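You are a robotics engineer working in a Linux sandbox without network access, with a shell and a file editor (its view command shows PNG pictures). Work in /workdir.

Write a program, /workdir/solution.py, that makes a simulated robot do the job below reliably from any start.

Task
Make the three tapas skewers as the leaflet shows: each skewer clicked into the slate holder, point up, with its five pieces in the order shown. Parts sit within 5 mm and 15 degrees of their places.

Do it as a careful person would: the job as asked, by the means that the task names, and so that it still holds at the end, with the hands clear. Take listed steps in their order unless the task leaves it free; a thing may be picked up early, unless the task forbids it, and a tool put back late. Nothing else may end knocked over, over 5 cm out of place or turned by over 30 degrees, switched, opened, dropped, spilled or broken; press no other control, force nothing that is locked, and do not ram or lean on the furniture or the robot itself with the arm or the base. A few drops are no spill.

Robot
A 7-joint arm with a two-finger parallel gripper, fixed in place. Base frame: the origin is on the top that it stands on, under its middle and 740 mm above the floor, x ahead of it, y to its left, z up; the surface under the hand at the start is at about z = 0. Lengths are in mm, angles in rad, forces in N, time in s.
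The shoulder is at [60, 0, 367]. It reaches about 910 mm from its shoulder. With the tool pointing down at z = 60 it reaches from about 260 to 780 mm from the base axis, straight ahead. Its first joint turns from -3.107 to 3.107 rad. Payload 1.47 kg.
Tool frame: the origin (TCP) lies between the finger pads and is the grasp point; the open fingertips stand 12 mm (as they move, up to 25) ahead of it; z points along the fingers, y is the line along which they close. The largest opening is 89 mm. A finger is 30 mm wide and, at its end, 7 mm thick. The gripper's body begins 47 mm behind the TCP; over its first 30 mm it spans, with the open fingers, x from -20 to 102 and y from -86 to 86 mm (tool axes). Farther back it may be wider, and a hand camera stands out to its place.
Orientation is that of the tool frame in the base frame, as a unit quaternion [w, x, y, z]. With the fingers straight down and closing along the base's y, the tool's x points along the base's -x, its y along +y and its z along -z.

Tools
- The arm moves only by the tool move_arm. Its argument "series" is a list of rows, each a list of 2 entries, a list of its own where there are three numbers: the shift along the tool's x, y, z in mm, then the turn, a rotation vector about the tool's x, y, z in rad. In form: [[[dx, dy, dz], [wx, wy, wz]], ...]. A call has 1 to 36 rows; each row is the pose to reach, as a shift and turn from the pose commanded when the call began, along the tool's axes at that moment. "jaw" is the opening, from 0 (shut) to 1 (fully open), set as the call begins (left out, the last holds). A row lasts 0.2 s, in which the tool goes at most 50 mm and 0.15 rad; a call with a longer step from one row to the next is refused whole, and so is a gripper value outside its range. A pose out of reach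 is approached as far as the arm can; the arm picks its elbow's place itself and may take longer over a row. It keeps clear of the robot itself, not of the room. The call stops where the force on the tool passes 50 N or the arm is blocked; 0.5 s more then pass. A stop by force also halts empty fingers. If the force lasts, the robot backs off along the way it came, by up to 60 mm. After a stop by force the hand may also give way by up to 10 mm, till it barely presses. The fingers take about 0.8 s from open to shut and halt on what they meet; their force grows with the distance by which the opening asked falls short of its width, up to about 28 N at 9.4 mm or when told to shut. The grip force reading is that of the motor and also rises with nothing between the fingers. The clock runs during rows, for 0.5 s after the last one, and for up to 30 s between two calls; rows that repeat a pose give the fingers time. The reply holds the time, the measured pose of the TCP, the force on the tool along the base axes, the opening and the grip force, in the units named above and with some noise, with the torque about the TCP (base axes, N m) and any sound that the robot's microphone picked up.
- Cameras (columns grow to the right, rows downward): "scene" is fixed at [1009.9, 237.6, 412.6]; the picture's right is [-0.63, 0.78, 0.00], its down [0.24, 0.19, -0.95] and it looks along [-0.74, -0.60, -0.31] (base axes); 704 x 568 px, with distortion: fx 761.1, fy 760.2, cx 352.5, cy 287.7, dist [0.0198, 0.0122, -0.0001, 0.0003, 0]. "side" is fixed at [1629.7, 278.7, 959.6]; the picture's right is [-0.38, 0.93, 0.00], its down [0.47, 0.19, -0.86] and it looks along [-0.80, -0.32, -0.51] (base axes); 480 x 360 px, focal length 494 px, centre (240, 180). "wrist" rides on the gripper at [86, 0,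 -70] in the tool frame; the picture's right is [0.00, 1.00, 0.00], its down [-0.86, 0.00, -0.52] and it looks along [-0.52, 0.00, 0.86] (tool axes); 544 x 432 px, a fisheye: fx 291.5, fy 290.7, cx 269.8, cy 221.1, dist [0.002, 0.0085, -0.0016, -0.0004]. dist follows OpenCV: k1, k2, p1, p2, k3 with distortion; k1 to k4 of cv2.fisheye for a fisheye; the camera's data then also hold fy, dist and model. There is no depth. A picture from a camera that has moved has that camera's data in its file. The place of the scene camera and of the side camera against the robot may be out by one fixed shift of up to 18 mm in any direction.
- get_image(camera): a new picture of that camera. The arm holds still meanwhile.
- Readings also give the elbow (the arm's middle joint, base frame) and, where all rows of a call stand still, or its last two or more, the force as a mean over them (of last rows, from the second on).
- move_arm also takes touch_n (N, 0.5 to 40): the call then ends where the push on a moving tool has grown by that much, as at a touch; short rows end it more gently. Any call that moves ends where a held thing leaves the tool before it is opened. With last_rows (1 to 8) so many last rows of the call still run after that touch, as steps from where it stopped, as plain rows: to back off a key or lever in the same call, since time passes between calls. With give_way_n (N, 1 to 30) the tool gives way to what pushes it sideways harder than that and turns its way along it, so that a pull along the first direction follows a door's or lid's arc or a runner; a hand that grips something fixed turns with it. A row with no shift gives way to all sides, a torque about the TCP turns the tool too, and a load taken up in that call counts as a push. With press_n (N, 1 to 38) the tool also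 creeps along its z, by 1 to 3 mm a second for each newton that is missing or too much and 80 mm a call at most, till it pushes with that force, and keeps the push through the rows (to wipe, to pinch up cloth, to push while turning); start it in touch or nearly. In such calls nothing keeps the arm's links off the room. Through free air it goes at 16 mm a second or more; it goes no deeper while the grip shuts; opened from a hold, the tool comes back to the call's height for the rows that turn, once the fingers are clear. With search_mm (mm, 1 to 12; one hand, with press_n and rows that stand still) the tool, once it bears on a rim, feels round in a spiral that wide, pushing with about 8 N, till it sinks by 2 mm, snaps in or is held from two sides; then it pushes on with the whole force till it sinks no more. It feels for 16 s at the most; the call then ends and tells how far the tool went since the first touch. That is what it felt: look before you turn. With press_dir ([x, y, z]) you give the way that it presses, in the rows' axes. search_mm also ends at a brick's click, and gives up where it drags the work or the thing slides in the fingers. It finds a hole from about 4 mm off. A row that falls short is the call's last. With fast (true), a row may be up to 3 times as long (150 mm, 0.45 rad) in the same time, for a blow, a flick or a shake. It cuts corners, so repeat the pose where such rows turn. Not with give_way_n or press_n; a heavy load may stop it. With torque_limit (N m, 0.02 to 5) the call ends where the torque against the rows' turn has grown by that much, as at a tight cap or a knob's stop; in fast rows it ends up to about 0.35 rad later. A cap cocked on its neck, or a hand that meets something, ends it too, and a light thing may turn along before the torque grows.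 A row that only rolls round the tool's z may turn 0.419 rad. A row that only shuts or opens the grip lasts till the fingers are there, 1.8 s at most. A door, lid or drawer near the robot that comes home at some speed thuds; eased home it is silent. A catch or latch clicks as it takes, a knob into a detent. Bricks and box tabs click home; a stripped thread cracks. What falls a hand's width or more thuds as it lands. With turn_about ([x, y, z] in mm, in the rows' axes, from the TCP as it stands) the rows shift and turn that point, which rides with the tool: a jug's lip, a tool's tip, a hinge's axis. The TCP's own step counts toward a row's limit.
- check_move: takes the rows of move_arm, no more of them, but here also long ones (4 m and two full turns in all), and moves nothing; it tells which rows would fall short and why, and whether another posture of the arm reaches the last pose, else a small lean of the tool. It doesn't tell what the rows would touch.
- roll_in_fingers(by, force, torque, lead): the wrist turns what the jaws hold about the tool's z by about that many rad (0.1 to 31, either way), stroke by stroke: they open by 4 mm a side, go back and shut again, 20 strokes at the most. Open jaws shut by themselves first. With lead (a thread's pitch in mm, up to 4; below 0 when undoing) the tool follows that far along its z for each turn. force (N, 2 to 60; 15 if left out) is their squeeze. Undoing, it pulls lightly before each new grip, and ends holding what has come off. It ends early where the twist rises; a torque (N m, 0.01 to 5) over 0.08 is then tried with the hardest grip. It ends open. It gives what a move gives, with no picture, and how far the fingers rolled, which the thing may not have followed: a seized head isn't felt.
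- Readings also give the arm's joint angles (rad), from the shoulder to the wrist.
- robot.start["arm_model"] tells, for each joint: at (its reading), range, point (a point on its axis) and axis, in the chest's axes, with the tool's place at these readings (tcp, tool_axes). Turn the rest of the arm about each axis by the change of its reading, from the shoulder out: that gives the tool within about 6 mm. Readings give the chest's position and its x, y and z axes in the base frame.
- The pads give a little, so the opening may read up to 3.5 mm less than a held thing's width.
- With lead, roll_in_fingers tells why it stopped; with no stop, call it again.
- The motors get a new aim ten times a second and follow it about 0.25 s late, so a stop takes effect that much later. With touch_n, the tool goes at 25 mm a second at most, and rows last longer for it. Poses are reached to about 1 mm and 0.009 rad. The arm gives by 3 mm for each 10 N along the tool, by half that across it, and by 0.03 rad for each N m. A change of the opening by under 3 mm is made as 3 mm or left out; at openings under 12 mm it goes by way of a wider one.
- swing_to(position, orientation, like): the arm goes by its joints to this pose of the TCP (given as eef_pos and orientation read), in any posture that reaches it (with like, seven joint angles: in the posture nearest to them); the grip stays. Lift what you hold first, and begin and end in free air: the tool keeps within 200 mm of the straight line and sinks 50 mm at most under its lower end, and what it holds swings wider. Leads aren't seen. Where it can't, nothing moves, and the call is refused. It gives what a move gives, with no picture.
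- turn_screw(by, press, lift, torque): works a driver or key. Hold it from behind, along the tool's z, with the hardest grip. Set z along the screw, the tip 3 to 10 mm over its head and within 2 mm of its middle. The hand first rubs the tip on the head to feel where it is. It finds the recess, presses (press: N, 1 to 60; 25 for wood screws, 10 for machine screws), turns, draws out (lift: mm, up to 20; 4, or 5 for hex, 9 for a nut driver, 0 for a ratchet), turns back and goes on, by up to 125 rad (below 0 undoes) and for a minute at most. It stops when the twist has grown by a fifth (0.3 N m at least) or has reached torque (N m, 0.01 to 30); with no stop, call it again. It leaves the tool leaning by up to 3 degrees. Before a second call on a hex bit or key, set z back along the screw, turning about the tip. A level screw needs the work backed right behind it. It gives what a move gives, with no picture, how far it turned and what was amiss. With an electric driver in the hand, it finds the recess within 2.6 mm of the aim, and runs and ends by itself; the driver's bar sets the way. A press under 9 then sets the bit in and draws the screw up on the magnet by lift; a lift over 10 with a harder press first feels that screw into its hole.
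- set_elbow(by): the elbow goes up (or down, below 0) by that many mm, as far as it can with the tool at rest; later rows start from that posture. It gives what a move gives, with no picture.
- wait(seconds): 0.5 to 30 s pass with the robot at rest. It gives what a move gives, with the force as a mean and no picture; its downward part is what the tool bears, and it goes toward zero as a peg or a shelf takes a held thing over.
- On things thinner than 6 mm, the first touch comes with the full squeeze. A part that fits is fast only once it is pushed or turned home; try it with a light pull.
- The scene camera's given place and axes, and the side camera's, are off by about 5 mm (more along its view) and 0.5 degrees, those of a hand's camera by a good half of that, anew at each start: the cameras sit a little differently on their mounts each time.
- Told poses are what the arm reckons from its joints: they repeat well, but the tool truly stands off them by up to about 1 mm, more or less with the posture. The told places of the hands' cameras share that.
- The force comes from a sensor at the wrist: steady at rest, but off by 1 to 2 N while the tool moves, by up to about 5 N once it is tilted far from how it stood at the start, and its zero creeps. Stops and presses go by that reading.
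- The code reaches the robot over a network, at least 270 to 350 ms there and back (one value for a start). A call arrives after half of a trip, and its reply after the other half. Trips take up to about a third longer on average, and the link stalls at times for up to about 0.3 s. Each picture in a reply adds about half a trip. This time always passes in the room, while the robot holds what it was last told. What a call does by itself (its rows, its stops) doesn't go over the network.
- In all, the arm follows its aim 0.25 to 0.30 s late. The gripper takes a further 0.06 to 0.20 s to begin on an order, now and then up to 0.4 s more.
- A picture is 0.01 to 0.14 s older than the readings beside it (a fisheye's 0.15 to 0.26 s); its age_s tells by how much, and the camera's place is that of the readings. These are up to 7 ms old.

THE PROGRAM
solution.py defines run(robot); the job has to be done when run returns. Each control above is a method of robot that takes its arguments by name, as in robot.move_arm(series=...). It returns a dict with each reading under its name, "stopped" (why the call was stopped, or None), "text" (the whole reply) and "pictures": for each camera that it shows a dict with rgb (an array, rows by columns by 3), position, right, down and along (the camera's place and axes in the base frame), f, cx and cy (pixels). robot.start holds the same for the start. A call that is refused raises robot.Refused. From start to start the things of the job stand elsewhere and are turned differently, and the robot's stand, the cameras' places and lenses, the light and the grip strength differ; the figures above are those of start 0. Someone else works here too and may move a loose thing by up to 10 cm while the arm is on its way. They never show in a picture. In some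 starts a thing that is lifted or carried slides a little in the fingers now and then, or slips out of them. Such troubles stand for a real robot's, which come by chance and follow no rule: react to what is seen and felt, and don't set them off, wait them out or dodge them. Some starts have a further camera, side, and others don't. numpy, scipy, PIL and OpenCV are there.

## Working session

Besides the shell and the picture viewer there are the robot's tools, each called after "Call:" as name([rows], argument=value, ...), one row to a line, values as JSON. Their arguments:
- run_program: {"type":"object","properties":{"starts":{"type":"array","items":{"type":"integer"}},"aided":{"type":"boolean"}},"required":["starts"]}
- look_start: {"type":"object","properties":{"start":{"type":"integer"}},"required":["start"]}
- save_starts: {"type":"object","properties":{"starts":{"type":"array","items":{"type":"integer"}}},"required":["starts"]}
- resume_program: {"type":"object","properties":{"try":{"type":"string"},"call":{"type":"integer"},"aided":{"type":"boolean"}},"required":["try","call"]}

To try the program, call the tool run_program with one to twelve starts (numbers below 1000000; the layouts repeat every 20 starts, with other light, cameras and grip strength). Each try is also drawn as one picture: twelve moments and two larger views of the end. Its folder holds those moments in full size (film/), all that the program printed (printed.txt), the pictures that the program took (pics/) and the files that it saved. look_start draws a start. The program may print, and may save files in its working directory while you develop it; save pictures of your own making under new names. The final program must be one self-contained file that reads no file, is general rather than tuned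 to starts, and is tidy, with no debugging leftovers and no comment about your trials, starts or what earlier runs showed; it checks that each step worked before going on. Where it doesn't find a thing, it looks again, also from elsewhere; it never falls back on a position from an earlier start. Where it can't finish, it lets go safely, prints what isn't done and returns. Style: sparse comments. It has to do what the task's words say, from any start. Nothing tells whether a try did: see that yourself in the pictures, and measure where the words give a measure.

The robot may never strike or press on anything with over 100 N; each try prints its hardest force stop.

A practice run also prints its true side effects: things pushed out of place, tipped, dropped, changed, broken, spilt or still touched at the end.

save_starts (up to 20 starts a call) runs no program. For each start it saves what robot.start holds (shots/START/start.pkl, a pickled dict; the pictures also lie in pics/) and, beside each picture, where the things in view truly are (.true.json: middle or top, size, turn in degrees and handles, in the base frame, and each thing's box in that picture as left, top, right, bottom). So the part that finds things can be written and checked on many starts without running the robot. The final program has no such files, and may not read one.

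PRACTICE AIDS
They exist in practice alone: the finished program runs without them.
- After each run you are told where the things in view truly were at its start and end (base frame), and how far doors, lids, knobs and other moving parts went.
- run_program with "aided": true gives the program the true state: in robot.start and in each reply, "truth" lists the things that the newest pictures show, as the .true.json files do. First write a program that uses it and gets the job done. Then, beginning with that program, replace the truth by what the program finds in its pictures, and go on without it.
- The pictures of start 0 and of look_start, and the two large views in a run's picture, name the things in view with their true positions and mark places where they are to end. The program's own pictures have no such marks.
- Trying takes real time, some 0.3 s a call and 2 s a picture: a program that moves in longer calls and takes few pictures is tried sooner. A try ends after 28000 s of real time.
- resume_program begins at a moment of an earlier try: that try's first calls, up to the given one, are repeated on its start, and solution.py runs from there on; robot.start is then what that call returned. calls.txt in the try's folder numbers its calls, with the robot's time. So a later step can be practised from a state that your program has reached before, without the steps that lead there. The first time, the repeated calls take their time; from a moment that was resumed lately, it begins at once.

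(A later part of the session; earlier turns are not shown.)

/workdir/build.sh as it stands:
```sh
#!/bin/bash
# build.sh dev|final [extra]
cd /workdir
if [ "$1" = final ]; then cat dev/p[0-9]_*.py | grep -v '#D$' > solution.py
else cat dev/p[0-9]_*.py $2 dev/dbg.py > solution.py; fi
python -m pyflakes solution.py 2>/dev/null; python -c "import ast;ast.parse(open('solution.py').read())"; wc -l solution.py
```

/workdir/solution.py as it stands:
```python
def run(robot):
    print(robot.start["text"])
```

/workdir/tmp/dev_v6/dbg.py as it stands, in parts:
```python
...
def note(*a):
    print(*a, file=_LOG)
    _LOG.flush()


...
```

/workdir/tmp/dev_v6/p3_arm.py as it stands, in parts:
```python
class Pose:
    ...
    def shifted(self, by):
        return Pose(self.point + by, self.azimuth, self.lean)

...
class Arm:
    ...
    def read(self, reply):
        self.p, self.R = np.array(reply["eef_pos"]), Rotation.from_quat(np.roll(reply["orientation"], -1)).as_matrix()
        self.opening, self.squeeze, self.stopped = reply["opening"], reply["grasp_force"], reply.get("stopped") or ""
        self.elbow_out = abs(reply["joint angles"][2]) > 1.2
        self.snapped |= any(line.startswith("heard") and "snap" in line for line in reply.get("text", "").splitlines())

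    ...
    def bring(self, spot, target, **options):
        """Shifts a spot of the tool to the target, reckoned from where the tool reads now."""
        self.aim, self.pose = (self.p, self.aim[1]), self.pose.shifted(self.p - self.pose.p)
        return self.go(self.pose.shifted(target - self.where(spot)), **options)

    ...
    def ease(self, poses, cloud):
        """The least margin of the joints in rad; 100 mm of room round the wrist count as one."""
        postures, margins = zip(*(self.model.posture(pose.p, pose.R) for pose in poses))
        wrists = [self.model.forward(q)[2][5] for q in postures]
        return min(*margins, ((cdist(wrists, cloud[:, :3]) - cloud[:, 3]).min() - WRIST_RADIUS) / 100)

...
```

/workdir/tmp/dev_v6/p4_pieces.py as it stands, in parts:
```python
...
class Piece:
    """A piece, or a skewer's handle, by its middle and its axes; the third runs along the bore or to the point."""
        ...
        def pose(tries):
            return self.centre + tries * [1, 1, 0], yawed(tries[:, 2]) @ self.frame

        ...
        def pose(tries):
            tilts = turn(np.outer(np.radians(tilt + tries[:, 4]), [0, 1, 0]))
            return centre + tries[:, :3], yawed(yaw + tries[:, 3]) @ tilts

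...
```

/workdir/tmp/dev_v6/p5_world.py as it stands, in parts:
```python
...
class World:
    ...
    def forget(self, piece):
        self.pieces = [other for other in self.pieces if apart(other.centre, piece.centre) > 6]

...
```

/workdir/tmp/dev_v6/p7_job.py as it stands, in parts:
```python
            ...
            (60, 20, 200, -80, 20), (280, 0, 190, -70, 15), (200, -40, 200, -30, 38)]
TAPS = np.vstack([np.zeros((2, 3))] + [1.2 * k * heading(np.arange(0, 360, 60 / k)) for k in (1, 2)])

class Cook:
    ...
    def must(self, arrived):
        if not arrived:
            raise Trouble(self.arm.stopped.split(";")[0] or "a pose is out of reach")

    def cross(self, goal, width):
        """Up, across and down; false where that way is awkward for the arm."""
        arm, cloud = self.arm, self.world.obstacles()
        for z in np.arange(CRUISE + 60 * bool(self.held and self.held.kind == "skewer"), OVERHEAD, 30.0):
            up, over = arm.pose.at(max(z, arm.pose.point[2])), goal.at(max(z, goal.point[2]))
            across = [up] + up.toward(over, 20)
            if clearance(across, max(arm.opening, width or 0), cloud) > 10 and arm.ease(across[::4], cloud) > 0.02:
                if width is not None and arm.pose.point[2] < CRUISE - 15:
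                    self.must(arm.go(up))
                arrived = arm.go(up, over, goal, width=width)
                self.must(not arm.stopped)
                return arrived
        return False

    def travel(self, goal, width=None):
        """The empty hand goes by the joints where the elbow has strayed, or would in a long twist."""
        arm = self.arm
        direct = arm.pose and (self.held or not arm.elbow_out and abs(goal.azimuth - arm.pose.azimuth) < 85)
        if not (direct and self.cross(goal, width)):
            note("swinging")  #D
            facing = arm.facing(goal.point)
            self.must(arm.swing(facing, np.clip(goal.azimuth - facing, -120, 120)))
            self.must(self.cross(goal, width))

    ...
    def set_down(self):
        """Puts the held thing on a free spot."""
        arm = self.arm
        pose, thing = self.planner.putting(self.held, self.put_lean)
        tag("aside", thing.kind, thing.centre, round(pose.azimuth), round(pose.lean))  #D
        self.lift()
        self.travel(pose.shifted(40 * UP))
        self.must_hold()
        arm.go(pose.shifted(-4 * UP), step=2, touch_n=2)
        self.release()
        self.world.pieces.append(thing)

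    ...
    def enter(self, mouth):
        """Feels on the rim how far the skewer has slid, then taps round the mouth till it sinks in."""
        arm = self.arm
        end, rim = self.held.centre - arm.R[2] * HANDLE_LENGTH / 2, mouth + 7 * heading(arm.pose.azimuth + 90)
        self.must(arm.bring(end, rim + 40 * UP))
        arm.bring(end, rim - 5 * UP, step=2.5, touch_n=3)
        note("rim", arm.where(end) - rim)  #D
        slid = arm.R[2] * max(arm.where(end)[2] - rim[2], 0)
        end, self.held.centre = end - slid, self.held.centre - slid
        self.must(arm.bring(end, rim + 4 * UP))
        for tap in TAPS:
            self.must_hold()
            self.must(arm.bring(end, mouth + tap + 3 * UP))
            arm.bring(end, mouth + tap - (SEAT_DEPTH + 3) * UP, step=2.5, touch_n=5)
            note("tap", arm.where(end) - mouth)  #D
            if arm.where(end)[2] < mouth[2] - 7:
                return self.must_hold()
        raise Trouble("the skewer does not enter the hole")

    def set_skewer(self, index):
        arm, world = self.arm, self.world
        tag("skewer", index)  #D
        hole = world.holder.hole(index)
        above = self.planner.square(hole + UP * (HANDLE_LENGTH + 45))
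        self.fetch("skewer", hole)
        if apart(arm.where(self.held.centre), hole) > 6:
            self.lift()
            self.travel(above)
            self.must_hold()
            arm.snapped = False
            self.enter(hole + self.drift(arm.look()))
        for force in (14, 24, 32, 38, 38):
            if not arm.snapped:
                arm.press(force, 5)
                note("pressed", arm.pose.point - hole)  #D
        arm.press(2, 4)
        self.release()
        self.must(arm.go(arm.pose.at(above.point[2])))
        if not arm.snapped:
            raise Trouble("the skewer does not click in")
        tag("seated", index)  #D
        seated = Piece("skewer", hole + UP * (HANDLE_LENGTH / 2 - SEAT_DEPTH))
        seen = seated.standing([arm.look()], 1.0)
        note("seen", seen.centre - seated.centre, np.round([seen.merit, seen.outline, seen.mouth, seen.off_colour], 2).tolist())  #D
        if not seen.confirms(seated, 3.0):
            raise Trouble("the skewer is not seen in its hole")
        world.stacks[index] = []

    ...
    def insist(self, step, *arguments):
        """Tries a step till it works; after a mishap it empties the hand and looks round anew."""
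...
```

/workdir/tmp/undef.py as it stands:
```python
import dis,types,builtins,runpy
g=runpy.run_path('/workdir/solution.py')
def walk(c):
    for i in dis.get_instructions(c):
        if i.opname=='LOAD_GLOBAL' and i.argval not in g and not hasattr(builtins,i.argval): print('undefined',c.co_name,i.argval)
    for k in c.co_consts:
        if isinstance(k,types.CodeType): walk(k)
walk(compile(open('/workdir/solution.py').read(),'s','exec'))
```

```bash
cd /workdir && python - <<'E'
def sub(f,a,b):
    s=open(f).read(); assert s.count(a)==1,(f,a,s.count(a)); open(f,'w').write(s.replace(a,b))
J='dev/p7_job.py'
sub(J,'''    def cross(self, goal, width):
        """Up, across and down; false where that way is awkward for the arm."""''','''    def cross(self, goal, width, ease=-np.inf):
        """Up, across and down; false where that way is blocked or leaves the arm less ease."""''')
sub(J,"arm.ease(across[::4], cloud) > 0.02:","arm.ease(across[::4], cloud) > ease:")
sub(J,"if not (direct and self.cross(goal, width)):","if not (direct and self.cross(goal, width, 0.02)):")
sub(J,"TAPS = np","# How far a held thing may have slid down in the fingers.\nSLIDE = 110.0\nTAPS = np")
sub(J,"self.travel(pose.shifted(40 * UP))","self.travel(pose.shifted(SLIDE * UP))")
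sub(J,"self.must(arm.bring(end, rim + 40 * UP))","self.must(arm.bring(end, rim + SLIDE * UP))")
sub(J,"hole + UP * (HANDLE_LENGTH + 45))","hole + UP * (HANDLE_LENGTH + SLIDE + 3))")
E
cat > dev/e13.py <<'E'


_pinch, _slides = Cook.pinch, [65.0, 95.0, 0.0, 40.0]


def _deep(self, piece, put_lean):
    if piece.kind == "skewer" and piece.upright and _slides:
        by = _slides.pop(0) * UP
        self.arm.go(self.arm.pose.shifted(by))
        self.world.forget(piece)
        piece = Piece(piece.kind, piece.centre + by, piece.frame)
        note("DEEP", by)
    return _pinch(self, piece, put_lean)


def _work(self):
    for index in range(3):
        self.insist(self.set_skewer, index)


Cook.pinch, Cook.work = _deep, _work
E
./build.sh dev dev/e13.py
```

```text
1524 solution.py
```

Call:
run_program(starts=[102,103,16], aided=true)

```text
start 102: the program ran to its end; ended at 174 s after 88 calls; force stops 0; side effects: none; picture: runs/043_start102/film.png
truly, at the start (base frame, mm): slate skewer holder middle [275.0, -280.0, 16.0], turned 180.0 degrees; gherkin chunk middle [221.0, -401.0, 8.0], turned 180.0 degrees; pearl onion middle [471.0, -172.0, 14.0], turned 180.0 degrees; cherry tomato middle [114.0, -329.0, 16.0], turned 162.0 degrees; black olive middle [473.0, -235.0, 15.0], turned 180.0 degrees; green olive middle [430.0, -359.0, 17.0], turned -88.0 degrees; chorizo slice middle [77.0, -245.0, 10.0], turned 180.0 degrees; cheese cube middle [71.0, -180.0, 12.0], turned 180.0 degrees; green olive middle [545.0, -300.0, 17.0], turned -163.0 degrees; cheese cube middle [3.0, -180.0, 12.0], turned -163.0 degrees; cherry tomato middle [10.0, -380.0, 16.0], turned -163.0 degrees; chorizo slice middle [9.0, -245.0, 10.0], turned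 -163.0 degrees; pearl onion middle [539.0, -172.0, 14.0], turned -163.0 degrees; gherkin chunk middle [11.0, -315.0, 12.0], turned -163.0 degrees; green olive middle [609.0, -300.0, 17.0], turned -146.0 degrees; black olive middle [547.0, -235.0, 15.0], turned -163.0 degrees
truly, at the end (base frame, mm): slate skewer holder middle [275.0, -280.0, 16.0], turned -180.0 degrees; gherkin chunk middle [221.0, -401.0, 8.0], turned 180.0 degrees; pearl onion middle [471.0, -172.0, 14.0], turned -180.0 degrees; cherry tomato middle [114.0, -329.0, 16.0], turned 162.0 degrees; black olive middle [473.0, -235.0, 15.0], turned -180.0 degrees; green olive middle [430.0, -359.0, 17.0], turned -88.0 degrees; chorizo slice middle [77.0, -245.0, 10.0], turned 180.0 degrees; cheese cube middle [71.0, -180.0, 12.0], turned 180.0 degrees; green olive middle [545.0, -300.0, 17.0], turned -163.0 degrees; cheese cube middle [3.0, -180.0, 12.0], turned -163.0 degrees; cherry tomato middle [10.0, -380.0, 16.0], turned -163.0 degrees; chorizo slice middle [9.0, -245.0, 10.0], turned -163.0 degrees; pearl onion middle [539.0, -172.0, 14.0], turned -163.0 degrees; gherkin chunk middle [11.0, -315.0, 12.0], turned -163.0 degrees; green olive middle [609.0, -300.0, 17.0], turned -146.0 degrees; black olive middle [547.0, -235.0, 15.0], turned -163.0 degrees
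Not done at the red dot: gherkin, onion, tomato, black olive, green olive
Not done at the yellow dot: chorizo, cheese, green olive, cheese, tomato
Not done at the white dot: chorizo, onion, gherkin, green olive, black olive

start 103: the program ran to its end; ended at 407 s after 191 calls; force stops 0; side effects: none; picture: runs/043_start103/film.png
truly, at the start (base frame, mm): slate skewer holder middle [325.0, -330.0, 16.0], turned 180.0 degrees; gherkin chunk middle [147.0, -370.0, 12.0], turned 112.0 degrees; pearl onion middle [521.0, -222.0, 14.0], turned 180.0 degrees; cherry tomato middle [112.0, -441.0, 16.0], turned -43.0 degrees; black olive middle [523.0, -285.0, 15.0], turned 180.0 degrees; green olive middle [429.0, -458.0, 13.0], turned -2.0 degrees; chorizo slice middle [127.0, -295.0, 10.0], turned 180.0 degrees; cheese cube middle [121.0, -230.0, 12.0], turned 180.0 degrees; green olive middle [595.0, -350.0, 17.0], turned -163.0 degrees; cheese cube middle [53.0, -230.0, 12.0], turned -163.0 degrees; cherry tomato middle [60.0, -430.0, 16.0], turned -163.0 degrees; chorizo slice middle [59.0, -295.0, 10.0], turned -163.0 degrees; pearl onion middle [589.0, -222.0, 14.0], turned -163.0 degrees; gherkin chunk middle [61.0, -365.0, 12.0], turned -163.0 degrees; green olive middle [659.0, -350.0, 17.0], turned -146.0 degrees; black olive middle [597.0, -285.0, 15.0], turned -163.0 degrees
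truly, at the end (base frame, mm): slate skewer holder middle [325.0, -330.0, 16.0], turned 180.0 degrees; gherkin chunk middle [147.0, -370.0, 12.0], turned 112.0 degrees; pearl onion middle [521.0, -222.0, 14.0], turned 180.0 degrees; cherry tomato middle [112.0, -441.0, 16.0], turned -43.0 degrees; black olive middle [523.0, -285.0, 15.0], turned 180.0 degrees; green olive middle [429.0, -458.0, 13.0], turned -2.0 degrees; chorizo slice middle [127.0, -295.0, 10.0], turned 180.0 degrees; cheese cube middle [121.0, -230.0, 12.0], turned 180.0 degrees; green olive middle [595.0, -350.0, 17.0], turned -163.0 degrees; cheese cube middle [53.0, -230.0, 12.0], turned -163.0 degrees; cherry tomato middle [60.0, -430.0, 16.0], turned -163.0 degrees; chorizo slice middle [59.0, -295.0, 10.0], turned -163.0 degrees; pearl onion middle [589.0, -222.0, 14.0], turned -163.0 degrees; gherkin chunk middle [61.0, -365.0, 12.0], turned -163.0 degrees; green olive middle [659.0, -350.0, 17.0], turned -146.0 degrees; black olive middle [597.0, -285.0, 15.0], turned -163.0 degrees
Mishap: the skewer does not enter the hole
Not done at the red dot: gherkin, onion, tomato, black olive, green olive
Not done at the yellow dot: chorizo, cheese, green olive, cheese, tomato
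Not done at the white dot: chorizo, onion, gherkin, green olive, black olive

start 16: the program ran to its end; ended at 172 s after 89 calls; force stops 0; side effects: none; picture: runs/043_start16/film.png
truly, at the start (base frame, mm): slate skewer holder middle [225.0, -330.0, 16.0], turned 180.0 degrees; gherkin chunk middle [252.0, -442.0, 8.0], turned -96.0 degrees; pearl onion middle [421.0, -222.0, 14.0], turned 180.0 degrees; cherry tomato middle [21.0, -377.0, 16.0], turned -66.0 degrees; black olive middle [423.0, -285.0, 15.0], turned 180.0 degrees; green olive middle [425.0, -350.0, 17.0], turned 180.0 degrees; chorizo slice middle [27.0, -295.0, 10.0], turned 180.0 degrees; cheese cube middle [21.0, -230.0, 12.0], turned 180.0 degrees; green olive middle [495.0, -350.0, 17.0], turned -163.0 degrees; cheese cube middle [-47.0, -230.0, 12.0], turned -163.0 degrees; cherry tomato middle [-40.0, -430.0, 16.0], turned -163.0 degrees; chorizo slice middle [-41.0, -295.0, 10.0], turned -163.0 degrees; pearl onion middle [489.0, -222.0, 14.0], turned -163.0 degrees; gherkin chunk middle [-39.0, -365.0, 12.0], turned -163.0 degrees; green olive middle [559.0, -350.0, 17.0], turned -146.0 degrees; black olive middle [497.0, -285.0, 15.0], turned -163.0 degrees
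truly, at the end (base frame, mm): slate skewer holder middle [225.0, -330.0, 16.0], turned -180.0 degrees; gherkin chunk middle [252.0, -442.0, 8.0], turned -96.0 degrees; pearl onion middle [421.0, -222.0, 14.0], turned 180.0 degrees; cherry tomato middle [21.0, -377.0, 16.0], turned -66.0 degrees; black olive middle [423.0, -285.0, 15.0], turned 180.0 degrees; green olive middle [425.0, -350.0, 17.0], turned 180.0 degrees; chorizo slice middle [27.0, -295.0, 10.0], turned 180.0 degrees; cheese cube middle [21.0, -230.0, 12.0], turned 180.0 degrees; green olive middle [495.0, -350.0, 17.0], turned -163.0 degrees; cheese cube middle [-47.0, -230.0, 12.0], turned -163.0 degrees; cherry tomato middle [-40.0, -430.0, 16.0], turned -163.0 degrees; chorizo slice middle [-41.0, -295.0, 10.0], turned -163.0 degrees; pearl onion middle [489.0, -222.0, 14.0], turned -163.0 degrees; gherkin chunk middle [-39.0, -365.0, 12.0], turned -163.0 degrees; green olive middle [559.0, -350.0, 17.0], turned -146.0 degrees; black olive middle [497.0, -285.0, 15.0], turned -163.0 degrees
Not done at the red dot: gherkin, onion, tomato, black olive, green olive
Not done at the yellow dot: chorizo, cheese, green olive, cheese, tomato
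Not done at the white dot: chorizo, onion, gherkin, green olive, black olive
```

```bash
cd /workdir && for r in 102 16 103; do echo == $r; grep -E "^DEEP|^rim|^tap|^drift|^pressed|MISHAP|aside|^seen \[|swinging" runs/043_start$r/log.txt | tr '\n' ';' | cut -c1-1800; echo; done
```

```text
== 102
DEEP [ 0.  0. 65.];drift [[-0.1, -0.3, 0.0], [-0.3, -0.2, 0.0], [-0.5, -0.2, 0.0]];rim [ 0.4 -0.3 64.8];tap [  0.3  -0.1 -17. ];pressed [ 1.4 -1.2 88.6];seen [-0.3 -0.2  0. ] [0.37, 0.51, 0.0, 1.17];DEEP [ 0.  0. 95.];drift [[-0.1, -0.4, 0.0], [-0.4, -0.3, 0.0], [-0.6, -0.3, 0.0]];rim [ 0.9  0.  94.7];tap [  0.1  -0.1 -16.9];pressed [  0.6  -2.4 119.4];pressed [  1.1  -3.3 116. ];seen [-0.3 -0.3  0. ] [0.37, 0.5, 0.0, 1.07];DEEP [0. 0. 0.];drift [[0.2, -0.3, 0.0], [0.0, -0.3, 0.0], [-0.2, -0.3, 0.0]];rim [-0.8  0.2  0.4];tap [ -0.1  -0.2 -16.7];pressed [ 0.3 -1.2 23.3];seen [-0.6 -0.1  0. ] [0.35, 0.5, 0.0, 1.25];

== 16
DEEP [ 0.  0. 65.];drift [[-0.1, 0.4, 0.0], [-0.1, 0.4, 0.0], [0.2, 0.4, 0.0]];rim [ 0.1 -0.6 64.7];tap [  0.2   0.1 -16.7];pressed [ 0.8 -2.2 88.9];pressed [ 0.9 -1.7 83.6];seen [-0.3  0.4  0. ] [0.33, 0.48, 0.0, 1.27];DEEP [ 0.  0. 95.];drift [[0.4, -0.0, 0.0], [0.1, -0.0, 0.0], [0.0, 0.0, 0.0]];rim [ 0.2 -1.4 94.6];tap [ -0.   -0.9 -16.5];pressed [ -0.1  -4.  118.5];pressed [ -0.1  -3.6 113.7];seen [-0.2  0.5  0. ] [0.34, 0.47, 0.0, 1.13];DEEP [0. 0. 0.];drift [[0.5, 0.2, 0.0], [0.2, 0.2, 0.0], [0.1, 0.1, 0.0]];rim [ 0.1  0.5 -0.1];tap [ -0.3   0.  -16.8];pressed [ 0.2 -0.4 23.2];seen [-0.1  0.1  0. ] [0.33, 0.48, 0.0, 1.27];

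== 103
DEEP [ 0.  0. 65.];drift [[-1.3, -0.3, 0.0], [-1.4, -0.3, 0.0], [-1.3, -0.2, 0.0]];rim [ 0.2 -0.8 64.6];tap [  0.2  -0.  -16.7];pressed [ 0.4 -3.1 89.5];pressed [ 0.8 -3.8 85.6];seen [-1.3 -0.2  0. ] [0.37, 0.52, 0.0, 1.24];DEEP [ 0.  0. 95.];drift [[-1.6, -0.3, 0.0], [-1.4, -0.3, 0.0], [-1.3, -0.3, 0.0]];rim [ 0.3 -0.8 94.5];tap [-0.8  0.7  0. ];tap [-1.1 -0.5 -0.2];tap [ 2.3  0.3 -0.4];tap [ 1.4  0.6 -0.4];tap [-1.5  2.1 -0.4];tap [-0.3 -1.  -0.4];tap [-0.3 -1.2 -0.6];tap [-0.2 -0.2 -0.8];tap [ 2.3 -2.4 -0.7];tap [ 2.3  2.3 -0.6];tap [ 0.8  2.3 -0.8];tap [ 1.2  2.2 -0.7];tap [-2.3  2.2 -1.2];tap [-2.2  1.6 -1.1];tap [-1.5 -0.8 -1.6];tap [-2.7 -2.3 -1.7];tap [-1.4 -1.4 -2.1];tap [ 0.2 -2.1 -2.3];tap [ 1.1 -3.1 -2.4];tap [ 1.4 -0.4 -2.8];MISHAP the skewer does not enter the hole;## aside skewer [ -24.7 -410.5   24.9] 100 38;DEEP [0. 0. 0.];drift [[-1.3, 0.2, 0.0], [-1.1, 0.2, 0.0], [-1.0, 0.2, 0.0]];rim [-0.5 -0.   0.6];tap [  0.3   0.1 -16.7];pressed [-0.8 -0.4 25.1];pressed [-0.5 -0.4 22.7];seen [-1.2  0.5  0. ] [0.35, 0.51, 0.0, 1.35];swinging;## aside skewer [ -24.4 -410.8   25.2] 60 65;DEEP [ 0.  0. 40.];drift [[-1.7, 0.7, 0.0], [-1.5, 0.7, 0.0], [-1.4, 0.5, 0.0]];rim [-0.   0.9 39.5];tap [  0.4  -0.  -16.6];pressed [ 0.  -0.5 63.9];pressed [ 0.  -1.1 62.9];seen [-1.5  0.4  0. ] [0.38, 0.53, 0.0, 1.3];
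```

```bash
cd /workdir && rm -rf tmp/dev_v7; cp -r dev tmp/dev_v7; ./build.sh final; python tmp/undef.py; awk 'length>120' solution.py; grep -c -E "note\(|tag\(|truth|open\(" solution.py
```

```text
1415 solution.py
0
```

Call:
run_program(starts=[110,111,112,113,114,115,116,117,118,119])

```text
start 110: the program ran to its end; ended at 1066 s after 528 calls; force stops 0; side effects: none; picture: runs/044_start110/film.png
truly, at the start (base frame, mm): slate skewer holder middle [175.0, -280.0, 16.0], turned 180.0 degrees; gherkin chunk middle [68.0, -400.0, 8.0], turned -73.0 degrees; pearl onion middle [371.0, -172.0, 14.0], turned 180.0 degrees; cherry tomato middle [1.0, -332.0, 16.0], turned -102.0 degrees; black olive middle [373.0, -235.0, 15.0], turned 180.0 degrees; green olive middle [195.0, -419.0, 13.0], turned 11.0 degrees; chorizo slice middle [-23.0, -245.0, 10.0], turned 180.0 degrees; cheese cube middle [-29.0, -180.0, 12.0], turned 180.0 degrees; green olive middle [445.0, -300.0, 17.0], turned -163.0 degrees; cheese cube middle [-97.0, -180.0, 12.0], turned -163.0 degrees; cherry tomato middle [-90.0, -380.0, 16.0], turned -163.0 degrees; chorizo slice middle [-91.0, -245.0, 10.0], turned -163.0 degrees; pearl onion middle [439.0, -172.0, 14.0], turned -163.0 degrees; gherkin chunk middle [-89.0, -315.0, 12.0], turned -163.0 degrees; green olive middle [509.0, -300.0, 17.0], turned -146.0 degrees; black olive middle [447.0, -235.0, 15.0], turned -163.0 degrees
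truly, at the end (base frame, mm): slate skewer holder middle [175.0, -280.0, 16.0], turned 180.0 degrees; gherkin chunk middle [244.0, -280.0, 62.0], turned 30.0 degrees; pearl onion middle [245.0, -281.0, 80.0], turned -180.0 degrees; cherry tomato middle [0.0, -333.0, 16.0], turned -104.0 degrees; black olive middle [373.0, -236.0, 15.0], turned -180.0 degrees; green olive middle [195.0, -419.0, 13.0], turned 11.0 degrees; chorizo slice middle [174.0, -281.0, 60.0], turned -111.0 degrees; cheese cube middle [175.0, -281.0, 74.0], turned -179.0 degrees; green olive middle [445.0, -301.0, 17.0], turned -163.0 degrees; cheese cube middle [-97.0, -180.0, 12.0], turned -163.0 degrees; cherry tomato middle [245.0, -280.0, 102.0], turned -117.0 degrees; chorizo slice middle [105.0, -281.0, 60.0], turned 25.0 degrees; pearl onion middle [104.0, -280.0, 76.0], turned -158.0 degrees; gherkin chunk middle [202.0, -294.0, 40.0], turned -89.0 degrees; green olive middle [175.0, -281.0, 95.0], turned -153.0 degrees; black olive middle [447.0, -236.0, 15.0], turned -163.0 degrees
Mishap: stopped in row 19: the held thing left the tool
Mishap: the held thing left the tool
Mishap: the chorizo has slipped
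Mishap: stopped in row 7: the held thing left the tool
Mishap: the gherkin cannot be reached
Mishap: the gherkin cannot be reached
Mishap: the gherkin cannot be reached
Mishap: the gherkin cannot be reached
Mishap: the gherkin cannot be reached
Mishap: the gherkin cannot be reached
Mishap: the gherkin cannot be reached
Mishap: the gherkin cannot be reached
Given up: the gherkin cannot be reached
Not done at the red dot: black olive, green olive
Not done at the yellow dot: cheese, tomato
Not done at the white dot: gherkin, green olive, black olive

start 111: the program ran to its end; ended at 688 s after 346 calls; force stops 0; side effects: none; picture: runs/044_start111/film.png
truly, at the start (base frame, mm): slate skewer holder middle [225.0, -280.0, 16.0], turned 180.0 degrees; gherkin chunk middle [61.0, -343.0, 12.0], turned -44.0 degrees; pearl onion middle [421.0, -172.0, 14.0], turned 180.0 degrees; cherry tomato middle [149.0, -396.0, 12.0], turned -21.0 degrees; black olive middle [423.0, -235.0, 15.0], turned 180.0 degrees; green olive middle [208.0, -408.0, 13.0], turned 73.0 degrees; chorizo slice middle [27.0, -245.0, 10.0], turned 180.0 degrees; cheese cube middle [21.0, -180.0, 12.0], turned 180.0 degrees; green olive middle [495.0, -300.0, 17.0], turned -163.0 degrees; cheese cube middle [-47.0, -180.0, 12.0], turned -163.0 degrees; cherry tomato middle [-40.0, -380.0, 16.0], turned -163.0 degrees; chorizo slice middle [-41.0, -245.0, 10.0], turned -163.0 degrees; pearl onion middle [489.0, -172.0, 14.0], turned -163.0 degrees; gherkin chunk middle [-39.0, -315.0, 12.0], turned -163.0 degrees; green olive middle [559.0, -300.0, 17.0], turned -146.0 degrees; black olive middle [497.0, -235.0, 15.0], turned -163.0 degrees
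truly, at the end (base frame, mm): slate skewer holder middle [225.0, -280.0, 16.0], turned 180.0 degrees; gherkin chunk middle [294.0, -279.0, 62.0], turned 22.0 degrees; pearl onion middle [294.0, -280.0, 80.0], turned 168.0 degrees; cherry tomato middle [225.0, -279.0, 136.0], turned 101.0 degrees; black olive middle [155.0, -279.0, 139.0], turned -180.0 degrees; green olive middle [294.0, -279.0, 149.0], turned -174.0 degrees; chorizo slice middle [225.0, -281.0, 60.0], turned -111.0 degrees; cheese cube middle [224.0, -280.0, 74.0], turned 180.0 degrees; green olive middle [224.0, -279.0, 95.0], turned -158.0 degrees; cheese cube middle [224.0, -279.0, 116.0], turned 180.0 degrees; cherry tomato middle [294.0, -279.0, 102.0], turned -145.0 degrees; chorizo slice middle [155.0, -280.0, 60.0], turned -82.0 degrees; pearl onion middle [154.0, -280.0, 76.0], turned -157.0 degrees; gherkin chunk middle [154.0, -279.0, 94.0], turned -93.0 degrees; green olive middle [154.0, -279.0, 115.0], turned -149.0 degrees; black olive middle [295.0, -279.0, 125.0], turned -158.0 degrees
Mishap: the onion is gone from its place

start 112: the program ran to its end; ended at 615 s after 331 calls; force stops 0; side effects: none; picture: runs/044_start112/film.png
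truly, at the start (base frame, mm): slate skewer holder middle [275.0, -280.0, 16.0], turned 180.0 degrees; gherkin chunk middle [118.0, -318.0, 12.0], turned 8.0 degrees; pearl onion middle [471.0, -172.0, 14.0], turned 180.0 degrees; cherry tomato middle [103.0, -371.0, 16.0], turned 75.0 degrees; black olive middle [473.0, -235.0, 15.0], turned 180.0 degrees; green olive middle [230.0, -403.0, 13.0], turned 116.0 degrees; chorizo slice middle [77.0, -245.0, 10.0], turned 180.0 degrees; cheese cube middle [71.0, -180.0, 12.0], turned 180.0 degrees; green olive middle [545.0, -300.0, 17.0], turned -163.0 degrees; cheese cube middle [3.0, -180.0, 12.0], turned -163.0 degrees; cherry tomato middle [10.0, -380.0, 16.0], turned -163.0 degrees; chorizo slice middle [9.0, -245.0, 10.0], turned -163.0 degrees; pearl onion middle [539.0, -172.0, 14.0], turned -163.0 degrees; gherkin chunk middle [11.0, -315.0, 12.0], turned -163.0 degrees; green olive middle [609.0, -300.0, 17.0], turned -146.0 degrees; black olive middle [547.0, -235.0, 15.0], turned -163.0 degrees
truly, at the end (base frame, mm): slate skewer holder middle [275.0, -280.0, 16.0], turned 180.0 degrees; gherkin chunk middle [204.0, -280.0, 94.0], turned 72.0 degrees; pearl onion middle [344.0, -281.0, 80.0], turned 180.0 degrees; cherry tomato middle [274.0, -280.0, 136.0], turned 123.0 degrees; black olive middle [345.0, -280.0, 125.0], turned -180.0 degrees; green olive middle [344.0, -279.0, 149.0], turned -134.0 degrees; chorizo slice middle [205.0, -280.0, 60.0], turned -156.0 degrees; cheese cube middle [274.0, -281.0, 74.0], turned 180.0 degrees; green olive middle [275.0, -279.0, 95.0], turned -157.0 degrees; cheese cube middle [275.0, -280.0, 116.0], turned 180.0 degrees; cherry tomato middle [344.0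, -280.0, 102.0], turned -157.0 degrees; chorizo slice middle [274.0, -280.0, 60.0], turned -94.0 degrees; pearl onion middle [205.0, -280.0, 76.0], turned -158.0 degrees; gherkin chunk middle [346.0, -280.0, 62.0], turned -80.0 degrees; green olive middle [204.0, -280.0, 115.0], turned -136.0 degrees; black olive middle [205.0, -279.0, 139.0], turned -158.0 degrees

start 113: the program ran to its end; ended at 612 s after 323 calls; force stops 0; side effects: none; picture: runs/044_start113/film.png
truly, at the start (base frame, mm): slate skewer holder middle [275.0, -280.0, 16.0], turned 180.0 degrees; gherkin chunk middle [87.0, -300.0, 12.0], turned -160.0 degrees; pearl onion middle [471.0, -172.0, 14.0], turned 180.0 degrees; cherry tomato middle [172.0, -395.0, 12.0], turned 97.0 degrees; black olive middle [473.0, -235.0, 15.0], turned 180.0 degrees; green olive middle [475.0, -300.0, 17.0], turned 180.0 degrees; chorizo slice middle [77.0, -245.0, 10.0], turned 180.0 degrees; cheese cube middle [71.0, -180.0, 12.0], turned 180.0 degrees; green olive middle [545.0, -300.0, 17.0], turned -163.0 degrees; cheese cube middle [3.0, -180.0, 12.0], turned -163.0 degrees; cherry tomato middle [10.0, -380.0, 16.0], turned -163.0 degrees; chorizo slice middle [9.0, -245.0, 10.0], turned -163.0 degrees; pearl onion middle [539.0, -172.0, 14.0], turned -163.0 degrees; gherkin chunk middle [11.0, -315.0, 12.0], turned -163.0 degrees; green olive middle [609.0, -300.0, 17.0], turned -146.0 degrees; black olive middle [547.0, -235.0, 15.0], turned -163.0 degrees
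truly, at the end (base frame, mm): slate skewer holder middle [275.0, -280.0, 16.0], turned -180.0 degrees; gherkin chunk middle [345.0, -280.0, 62.0], turned 180.0 degrees; pearl onion middle [344.0, -280.0, 80.0], turned 180.0 degrees; cherry tomato middle [275.0, -280.0, 136.0], turned -145.0 degrees; black olive middle [205.0, -280.0, 139.0], turned 180.0 degrees; green olive middle [204.0, -279.0, 115.0], turned 180.0 degrees; chorizo slice middle [275.0, -281.0, 60.0], turned -114.0 degrees; cheese cube middle [274.0, -280.0, 74.0], turned 180.0 degrees; green olive middle [275.0, -279.0, 95.0], turned -158.0 degrees; cheese cube middle [274.0, -280.0, 116.0], turned 180.0 degrees; cherry tomato middle [345.0, -279.0, 102.0], turned -158.0 degrees; chorizo slice middle [205.0, -280.0, 60.0], turned -95.0 degrees; pearl onion middle [204.0, -280.0, 76.0], turned -158.0 degrees; gherkin chunk middle [204.0, -280.0, 94.0], turned -109.0 degrees; green olive middle [344.0, -279.0, 149.0], turned -136.0 degrees; black olive middle [345.0, -279.0, 125.0], turned -157.0 degrees

start 114: the program ran to its end; ended at 605 s after 321 calls; force stops 0; side effects: none; picture: runs/044_start114/film.png
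truly, at the start (base frame, mm): slate skewer holder middle [275.0, -280.0, 16.0], turned 180.0 degrees; gherkin chunk middle [56.0, -361.0, 12.0], turned -75.0 degrees; pearl onion middle [471.0, -172.0, 14.0], turned 180.0 degrees; cherry tomato middle [230.0, -391.0, 12.0], turned -163.0 degrees; black olive middle [473.0, -235.0, 15.0], turned 180.0 degrees; green olive middle [284.0, -398.0, 13.0], turned -32.0 degrees; chorizo slice middle [77.0, -245.0, 10.0], turned 180.0 degrees; cheese cube middle [71.0, -180.0, 12.0], turned 180.0 degrees; green olive middle [545.0, -300.0, 17.0], turned -163.0 degrees; cheese cube middle [3.0, -180.0, 12.0], turned -163.0 degrees; cherry tomato middle [10.0, -380.0, 16.0], turned -163.0 degrees; chorizo slice middle [9.0, -245.0, 10.0], turned -163.0 degrees; pearl onion middle [539.0, -172.0, 14.0], turned -163.0 degrees; gherkin chunk middle [11.0, -315.0, 12.0], turned -163.0 degrees; green olive middle [609.0, -300.0, 17.0], turned -146.0 degrees; black olive middle [547.0, -235.0, 15.0], turned -163.0 degrees
truly, at the end (base frame, mm): slate skewer holder middle [275.0, -280.0, 16.0], turned 180.0 degrees; gherkin chunk middle [344.0, -280.0, 62.0], turned -23.0 degrees; pearl onion middle [345.0, -280.0, 80.0], turned 180.0 degrees; cherry tomato middle [275.0, -280.0, 136.0], turned -68.0 degrees; black olive middle [346.0, -280.0, 125.0], turned -180.0 degrees; green olive middle [345.0, -280.0, 149.0], turned -145.0 degrees; chorizo slice middle [274.0, -281.0, 60.0], turned -116.0 degrees; cheese cube middle [275.0, -280.0, 74.0], turned 180.0 degrees; green olive middle [275.0, -279.0, 95.0], turned -158.0 degrees; cheese cube middle [274.0, -280.0, 116.0], turned 180.0 degrees; cherry tomato middle [344.0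, -279.0, 102.0], turned -157.0 degrees; chorizo slice middle [205.0, -279.0, 60.0], turned -94.0 degrees; pearl onion middle [204.0, -281.0, 76.0], turned -158.0 degrees; gherkin chunk middle [205.0, -280.0, 94.0], turned -113.0 degrees; green olive middle [205.0, -280.0, 115.0], turned -136.0 degrees; black olive middle [205.0, -279.0, 139.0], turned -158.0 degrees

start 115: the program ran to its end; ended at 877 s after 428 calls; force stops 0; side effects: none; picture: runs/044_start115/film.png
truly, at the start (base frame, mm): slate skewer holder middle [325.0, -280.0, 16.0], turned -180.0 degrees; gherkin chunk middle [165.0, -290.0, 12.0], turned -13.0 degrees; pearl onion middle [521.0, -172.0, 14.0], turned -180.0 degrees; cherry tomato middle [167.0, -411.0, 16.0], turned -119.0 degrees; black olive middle [523.0, -235.0, 15.0], turned -180.0 degrees; green olive middle [310.0, -394.0, 13.0], turned 123.0 degrees; chorizo slice middle [127.0, -245.0, 10.0], turned 180.0 degrees; cheese cube middle [121.0, -180.0, 12.0], turned 180.0 degrees; green olive middle [595.0, -300.0, 17.0], turned -163.0 degrees; cheese cube middle [53.0, -180.0, 12.0], turned -163.0 degrees; cherry tomato middle [60.0, -380.0, 16.0], turned -163.0 degrees; chorizo slice middle [59.0, -245.0, 10.0], turned -163.0 degrees; pearl onion middle [589.0, -172.0, 14.0], turned -163.0 degrees; gherkin chunk middle [61.0, -315.0, 12.0], turned -163.0 degrees; green olive middle [659.0, -300.0, 17.0], turned -146.0 degrees; black olive middle [597.0, -235.0, 15.0], turned -163.0 degrees
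truly, at the end (base frame, mm): slate skewer holder middle [325.0, -280.0, 16.0], turned -180.0 degrees; gherkin chunk middle [255.0, -280.0, 94.0], turned 60.0 degrees; pearl onion middle [255.0, -281.0, 76.0], turned 180.0 degrees; cherry tomato middle [325.0, -280.0, 136.0], turned 1.0 degrees; black olive middle [394.0, -279.0, 125.0], turned -170.0 degrees; green olive middle [396.0, -280.0, 149.0], turned 29.0 degrees; chorizo slice middle [324.0, -279.0, 60.0], turned -159.0 degrees; cheese cube middle [324.0, -279.0, 74.0], turned 179.0 degrees; green olive middle [325.0, -279.0, 95.0], turned -159.0 degrees; cheese cube middle [324.0, -279.0, 116.0], turned 179.0 degrees; cherry tomato middle [395.0, -279.0, 102.0], turned -157.0 degrees; chorizo slice middle [254.0, -280.0, 60.0], turned -110.0 degrees; pearl onion middle [395.0, -281.0, 80.0], turned -158.0 degrees; gherkin chunk middle [395.0, -280.0, 62.0], turned 158.0 degrees; green olive middle [255.0, -279.0, 115.0], turned -112.0 degrees; black olive middle [256.0, -280.0, 139.0], turned -158.0 degrees
Mishap: stopped in row 6: the held thing left the tool
Mishap: stopped in row 24: the held thing left the tool

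start 116: the program ran to its end; ended at 649 s after 337 calls; force stops 0; side effects: none; picture: runs/044_start116/film.png
truly, at the start (base frame, mm): slate skewer holder middle [225.0, -330.0, 16.0], turned -180.0 degrees; gherkin chunk middle [252.0, -442.0, 8.0], turned -96.0 degrees; pearl onion middle [421.0, -222.0, 14.0], turned -180.0 degrees; cherry tomato middle [21.0, -377.0, 16.0], turned -66.0 degrees; black olive middle [423.0, -285.0, 15.0], turned -180.0 degrees; green olive middle [425.0, -350.0, 17.0], turned 180.0 degrees; chorizo slice middle [27.0, -295.0, 10.0], turned 180.0 degrees; cheese cube middle [21.0, -230.0, 12.0], turned 180.0 degrees; green olive middle [495.0, -350.0, 17.0], turned -163.0 degrees; cheese cube middle [-47.0, -230.0, 12.0], turned -163.0 degrees; cherry tomato middle [-40.0, -430.0, 16.0], turned -163.0 degrees; chorizo slice middle [-41.0, -295.0, 10.0], turned -163.0 degrees; pearl onion middle [489.0, -222.0, 14.0], turned -163.0 degrees; gherkin chunk middle [-39.0, -365.0, 12.0], turned -163.0 degrees; green olive middle [559.0, -350.0, 17.0], turned -146.0 degrees; black olive middle [497.0, -285.0, 15.0], turned -163.0 degrees
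truly, at the end (base frame, mm): slate skewer holder middle [225.0, -330.0, 16.0], turned 180.0 degrees; gherkin chunk middle [154.0, -330.0, 94.0], turned -8.0 degrees; pearl onion middle [294.0, -330.0, 80.0], turned 180.0 degrees; cherry tomato middle [295.0, -329.0, 102.0], turned -68.0 degrees; black olive middle [294.0, -330.0, 125.0], turned -180.0 degrees; green olive middle [155.0, -330.0, 115.0], turned -180.0 degrees; chorizo slice middle [224.0, -331.0, 60.0], turned -115.0 degrees; cheese cube middle [224.0, -330.0, 116.0], turned -90.0 degrees; green olive middle [225.0, -329.0, 95.0], turned -157.0 degrees; cheese cube middle [225.0, -329.0, 74.0], turned -90.0 degrees; cherry tomato middle [225.0, -329.0, 136.0], turned -158.0 degrees; chorizo slice middle [155.0, -330.0, 60.0], turned -94.0 degrees; pearl onion middle [155.0, -330.0, 76.0], turned -158.0 degrees; gherkin chunk middle [295.0, -330.0, 62.0], turned -118.0 degrees; green olive middle [294.0, -329.0, 149.0], turned -136.0 degrees; black olive middle [155.0, -329.0, 139.0], turned -158.0 degrees
Mishap: the tomato is gone from its place

start 117: the program ran to its end; ended at 782 s after 395 calls; force stops 0; side effects: none; picture: runs/044_start117/film.png
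truly, at the start (base frame, mm): slate skewer holder middle [325.0, -280.0, 16.0], turned -180.0 degrees; gherkin chunk middle [146.0, -333.0, 12.0], turned -112.0 degrees; pearl onion middle [521.0, -172.0, 14.0], turned -180.0 degrees; cherry tomato middle [256.0, -397.0, 12.0], turned -70.0 degrees; black olive middle [523.0, -235.0, 15.0], turned -180.0 degrees; green olive middle [352.0, -399.0, 13.0], turned 41.0 degrees; chorizo slice middle [127.0, -245.0, 10.0], turned 180.0 degrees; cheese cube middle [121.0, -180.0, 12.0], turned 180.0 degrees; green olive middle [595.0, -300.0, 17.0], turned -163.0 degrees; cheese cube middle [53.0, -180.0, 12.0], turned -163.0 degrees; cherry tomato middle [60.0, -380.0, 16.0], turned -163.0 degrees; chorizo slice middle [59.0, -245.0, 10.0], turned -163.0 degrees; pearl onion middle [589.0, -172.0, 14.0], turned -163.0 degrees; gherkin chunk middle [61.0, -315.0, 12.0], turned -163.0 degrees; green olive middle [659.0, -300.0, 17.0], turned -146.0 degrees; black olive middle [597.0, -235.0, 15.0], turned -163.0 degrees
truly, at the end (base frame, mm): slate skewer holder middle [325.0, -280.0, 16.0], turned -180.0 degrees; gherkin chunk middle [395.0, -280.0, 62.0], turned -112.0 degrees; pearl onion middle [254.0, -280.0, 76.0], turned 180.0 degrees; cherry tomato middle [325.0, -279.0, 136.0], turned 39.0 degrees; black olive middle [255.0, -280.0, 139.0], turned 180.0 degrees; green olive middle [395.0, -279.0, 149.0], turned -67.0 degrees; chorizo slice middle [325.0, -280.0, 60.0], turned -141.0 degrees; cheese cube middle [325.0, -279.0, 74.0], turned -180.0 degrees; green olive middle [324.0, -280.0, 95.0], turned -157.0 degrees; cheese cube middle [326.0, -279.0, 116.0], turned 180.0 degrees; cherry tomato middle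 [394.0, -280.0, 102.0], turned -159.0 degrees; chorizo slice middle [255.0, -280.0, 60.0], turned 136.0 degrees; pearl onion middle [394.0, -280.0, 80.0], turned -157.0 degrees; gherkin chunk middle [255.0, -280.0, 94.0], turned 161.0 degrees; green olive middle [255.0, -279.0, 115.0], turned -112.0 degrees; black olive middle [394.0, -279.0, 125.0], turned -158.0 degrees
Mishap: stopped in row 8: the held thing left the tool
Mishap: stopped in row 6: the held thing left the tool

start 118: the program ran to its end; ended at 733 s after 376 calls; force stops 0; side effects: none; picture: runs/044_start118/film.png
truly, at the start (base frame, mm): slate skewer holder middle [275.0, -280.0, 16.0], turned 180.0 degrees; gherkin chunk middle [205.0, -400.0, 8.0], turned -90.0 degrees; pearl onion middle [471.0, -172.0, 14.0], turned 180.0 degrees; cherry tomato middle [56.0, -368.0, 16.0], turned 95.0 degrees; black olive middle [473.0, -235.0, 15.0], turned 180.0 degrees; green olive middle [373.0, -396.0, 13.0], turned 34.0 degrees; chorizo slice middle [77.0, -245.0, 10.0], turned 180.0 degrees; cheese cube middle [71.0, -180.0, 12.0], turned 180.0 degrees; green olive middle [545.0, -300.0, 17.0], turned -163.0 degrees; cheese cube middle [3.0, -180.0, 12.0], turned -163.0 degrees; cherry tomato middle [10.0, -380.0, 16.0], turned -163.0 degrees; chorizo slice middle [9.0, -245.0, 10.0], turned -163.0 degrees; pearl onion middle [539.0, -172.0, 14.0], turned -163.0 degrees; gherkin chunk middle [11.0, -315.0, 12.0], turned -163.0 degrees; green olive middle [609.0, -300.0, 17.0], turned -146.0 degrees; black olive middle [547.0, -235.0, 15.0], turned -163.0 degrees
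truly, at the end (base frame, mm): slate skewer holder middle [275.0, -280.0, 16.0], turned -180.0 degrees; gherkin chunk middle [205.0, -281.0, 94.0], turned 23.0 degrees; pearl onion middle [344.0, -281.0, 80.0], turned -180.0 degrees; cherry tomato middle [274.0, -279.0, 136.0], turned 124.0 degrees; black olive middle [344.0, -279.0, 125.0], turned -180.0 degrees; green olive middle [345.0, -279.0, 149.0], turned -98.0 degrees; chorizo slice middle [204.0, -280.0, 60.0], turned -80.0 degrees; cheese cube middle [275.0, -279.0, 74.0], turned -179.0 degrees; green olive middle [274.0, -279.0, 95.0], turned -157.0 degrees; cheese cube middle [275.0, -279.0, 116.0], turned -179.0 degrees; cherry tomato middle [344.0, -279.0, 102.0], turned -112.0 degrees; chorizo slice middle [274.0, -281.0, 60.0], turned -94.0 degrees; pearl onion middle [205.0, -281.0, 76.0], turned -158.0 degrees; gherkin chunk middle [346.0, -280.0, 62.0], turned -77.0 degrees; green olive middle [204.0, -279.0, 115.0], turned -143.0 degrees; black olive middle [204.0, -279.0, 139.0], turned -157.0 degrees
Mishap: stopped in row 8: the held thing left the tool

start 119: the program ran to its end; ended at 634 s after 322 calls; force stops 0; side effects: none; picture: runs/044_start119/film.png
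truly, at the start (base frame, mm): slate skewer holder middle [275.0, -280.0, 16.0], turned 180.0 degrees; gherkin chunk middle [115.0, -398.0, 12.0], turned -141.0 degrees; pearl onion middle [471.0, -172.0, 14.0], turned 180.0 degrees; cherry tomato middle [180.0, -414.0, 12.0], turned -5.0 degrees; black olive middle [473.0, -235.0, 15.0], turned 180.0 degrees; green olive middle [357.0, -390.0, 13.0], turned -72.0 degrees; chorizo slice middle [77.0, -245.0, 10.0], turned 180.0 degrees; cheese cube middle [71.0, -180.0, 12.0], turned 180.0 degrees; green olive middle [545.0, -300.0, 17.0], turned -163.0 degrees; cheese cube middle [3.0, -180.0, 12.0], turned -163.0 degrees; cherry tomato middle [10.0, -380.0, 16.0], turned -163.0 degrees; chorizo slice middle [9.0, -245.0, 10.0], turned -163.0 degrees; pearl onion middle [539.0, -172.0, 14.0], turned -163.0 degrees; gherkin chunk middle [11.0, -315.0, 12.0], turned -163.0 degrees; green olive middle [609.0, -300.0, 17.0], turned -146.0 degrees; black olive middle [547.0, -235.0, 15.0], turned -163.0 degrees
truly, at the end (base frame, mm): slate skewer holder middle [275.0, -280.0, 16.0], turned 180.0 degrees; gherkin chunk middle [205.0, -280.0, 94.0], turned -40.0 degrees; pearl onion middle [204.0, -280.0, 76.0], turned 180.0 degrees; cherry tomato middle [275.0, -280.0, 136.0], turned 112.0 degrees; black olive middle [345.0, -279.0, 125.0], turned 180.0 degrees; green olive middle [344.0, -280.0, 149.0], turned -15.0 degrees; chorizo slice middle [276.0, -280.0, 60.0], turned -94.0 degrees; cheese cube middle [275.0, -280.0, 74.0], turned -180.0 degrees; green olive middle [276.0, -280.0, 95.0], turned -157.0 degrees; cheese cube middle [275.0, -280.0, 116.0], turned 180.0 degrees; cherry tomato middle [345.0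, -279.0, 102.0], turned -156.0 degrees; chorizo slice middle [205.0, -280.0, 60.0], turned -94.0 degrees; pearl onion middle [344.0, -281.0, 80.0], turned -160.0 degrees; gherkin chunk middle [346.0, -281.0, 62.0], turned -82.0 degrees; green olive middle [206.0, -280.0, 115.0], turned -136.0 degrees; black olive middle [205.0, -279.0, 139.0], turned -157.0 degrees
```

```bash
cd /workdir && ls && wc -l solution.py dev/*.py && cat build.sh && ls tmp | head -80
```

```text
build.sh
dev
pics
runs
shots
solution.py
start0
tmp
  1415 solution.py
    56 dev/dbg.py
    19 dev/e1.py
    33 dev/e10.py
    36 dev/e11.py
    40 dev/e12.py
    21 dev/e13.py
    35 dev/e14.py
    20 dev/e2.py
    16 dev/e3.py
    21 dev/e4.py
    28 dev/e5.py
    35 dev/e6.py
    25 dev/e7.py
    17 dev/e8.py
    38 dev/e9.py
    36 dev/kin.py
    38 dev/lib0.py
    40 dev/lib1.py
   270 dev/p1_base.py
   102 dev/p2_holder.py
   158 dev/p3_arm.py
   175 dev/p4_pieces.py
   254 dev/p5_world.py
   112 dev/p6_plan.py
   376 dev/p7_job.py
  3416 total
#!/bin/bash
# build.sh dev|final [extra]
cd /workdir
if [ "$1" = final ]; then cat dev/p[0-9]_*.py | grep -v '#D$' > solution.py
else cat dev/p[0-9]_*.py $2 dev/dbg.py > solution.py; fi
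python -m pyflakes solution.py 2>/dev/null; python -c "import ast;ast.parse(open('solution.py').read())"; wc -l solution.py
a.png
a.py
a_020_start3.png
a_020_start9.png
b.png
cal.py
cam.py
dev_v1
dev_v2
dev_v3
dev_v4
dev_v5
dev_v6
dev_v7
env.py
g.py
grips.py
h.py
h2.py
h3.py
k.py
l2.py
l3.py
l4.py
l5.py
lay.py
leaf006.png
leaf008.png
leaf010.png
leaf013.png
leaf015.png
leaf017.png
leaf020.png
leaf022.png
leaf025.png
lg.sh
limbs.py
m0.png
m1.png
m2.png
m3.png
m4.png
margins.py
mo.py
mont.py
moves.py
post.py
rect.py
rect2.py
sum.py
t1.py
t10.py
t11.py
t12.py
t13.py
t14.py
t15.py
t16.py
t2.py
t3.py
t4.py
t5.py
t6.py
t7.py
t8.py
t9.py
undef.py
```

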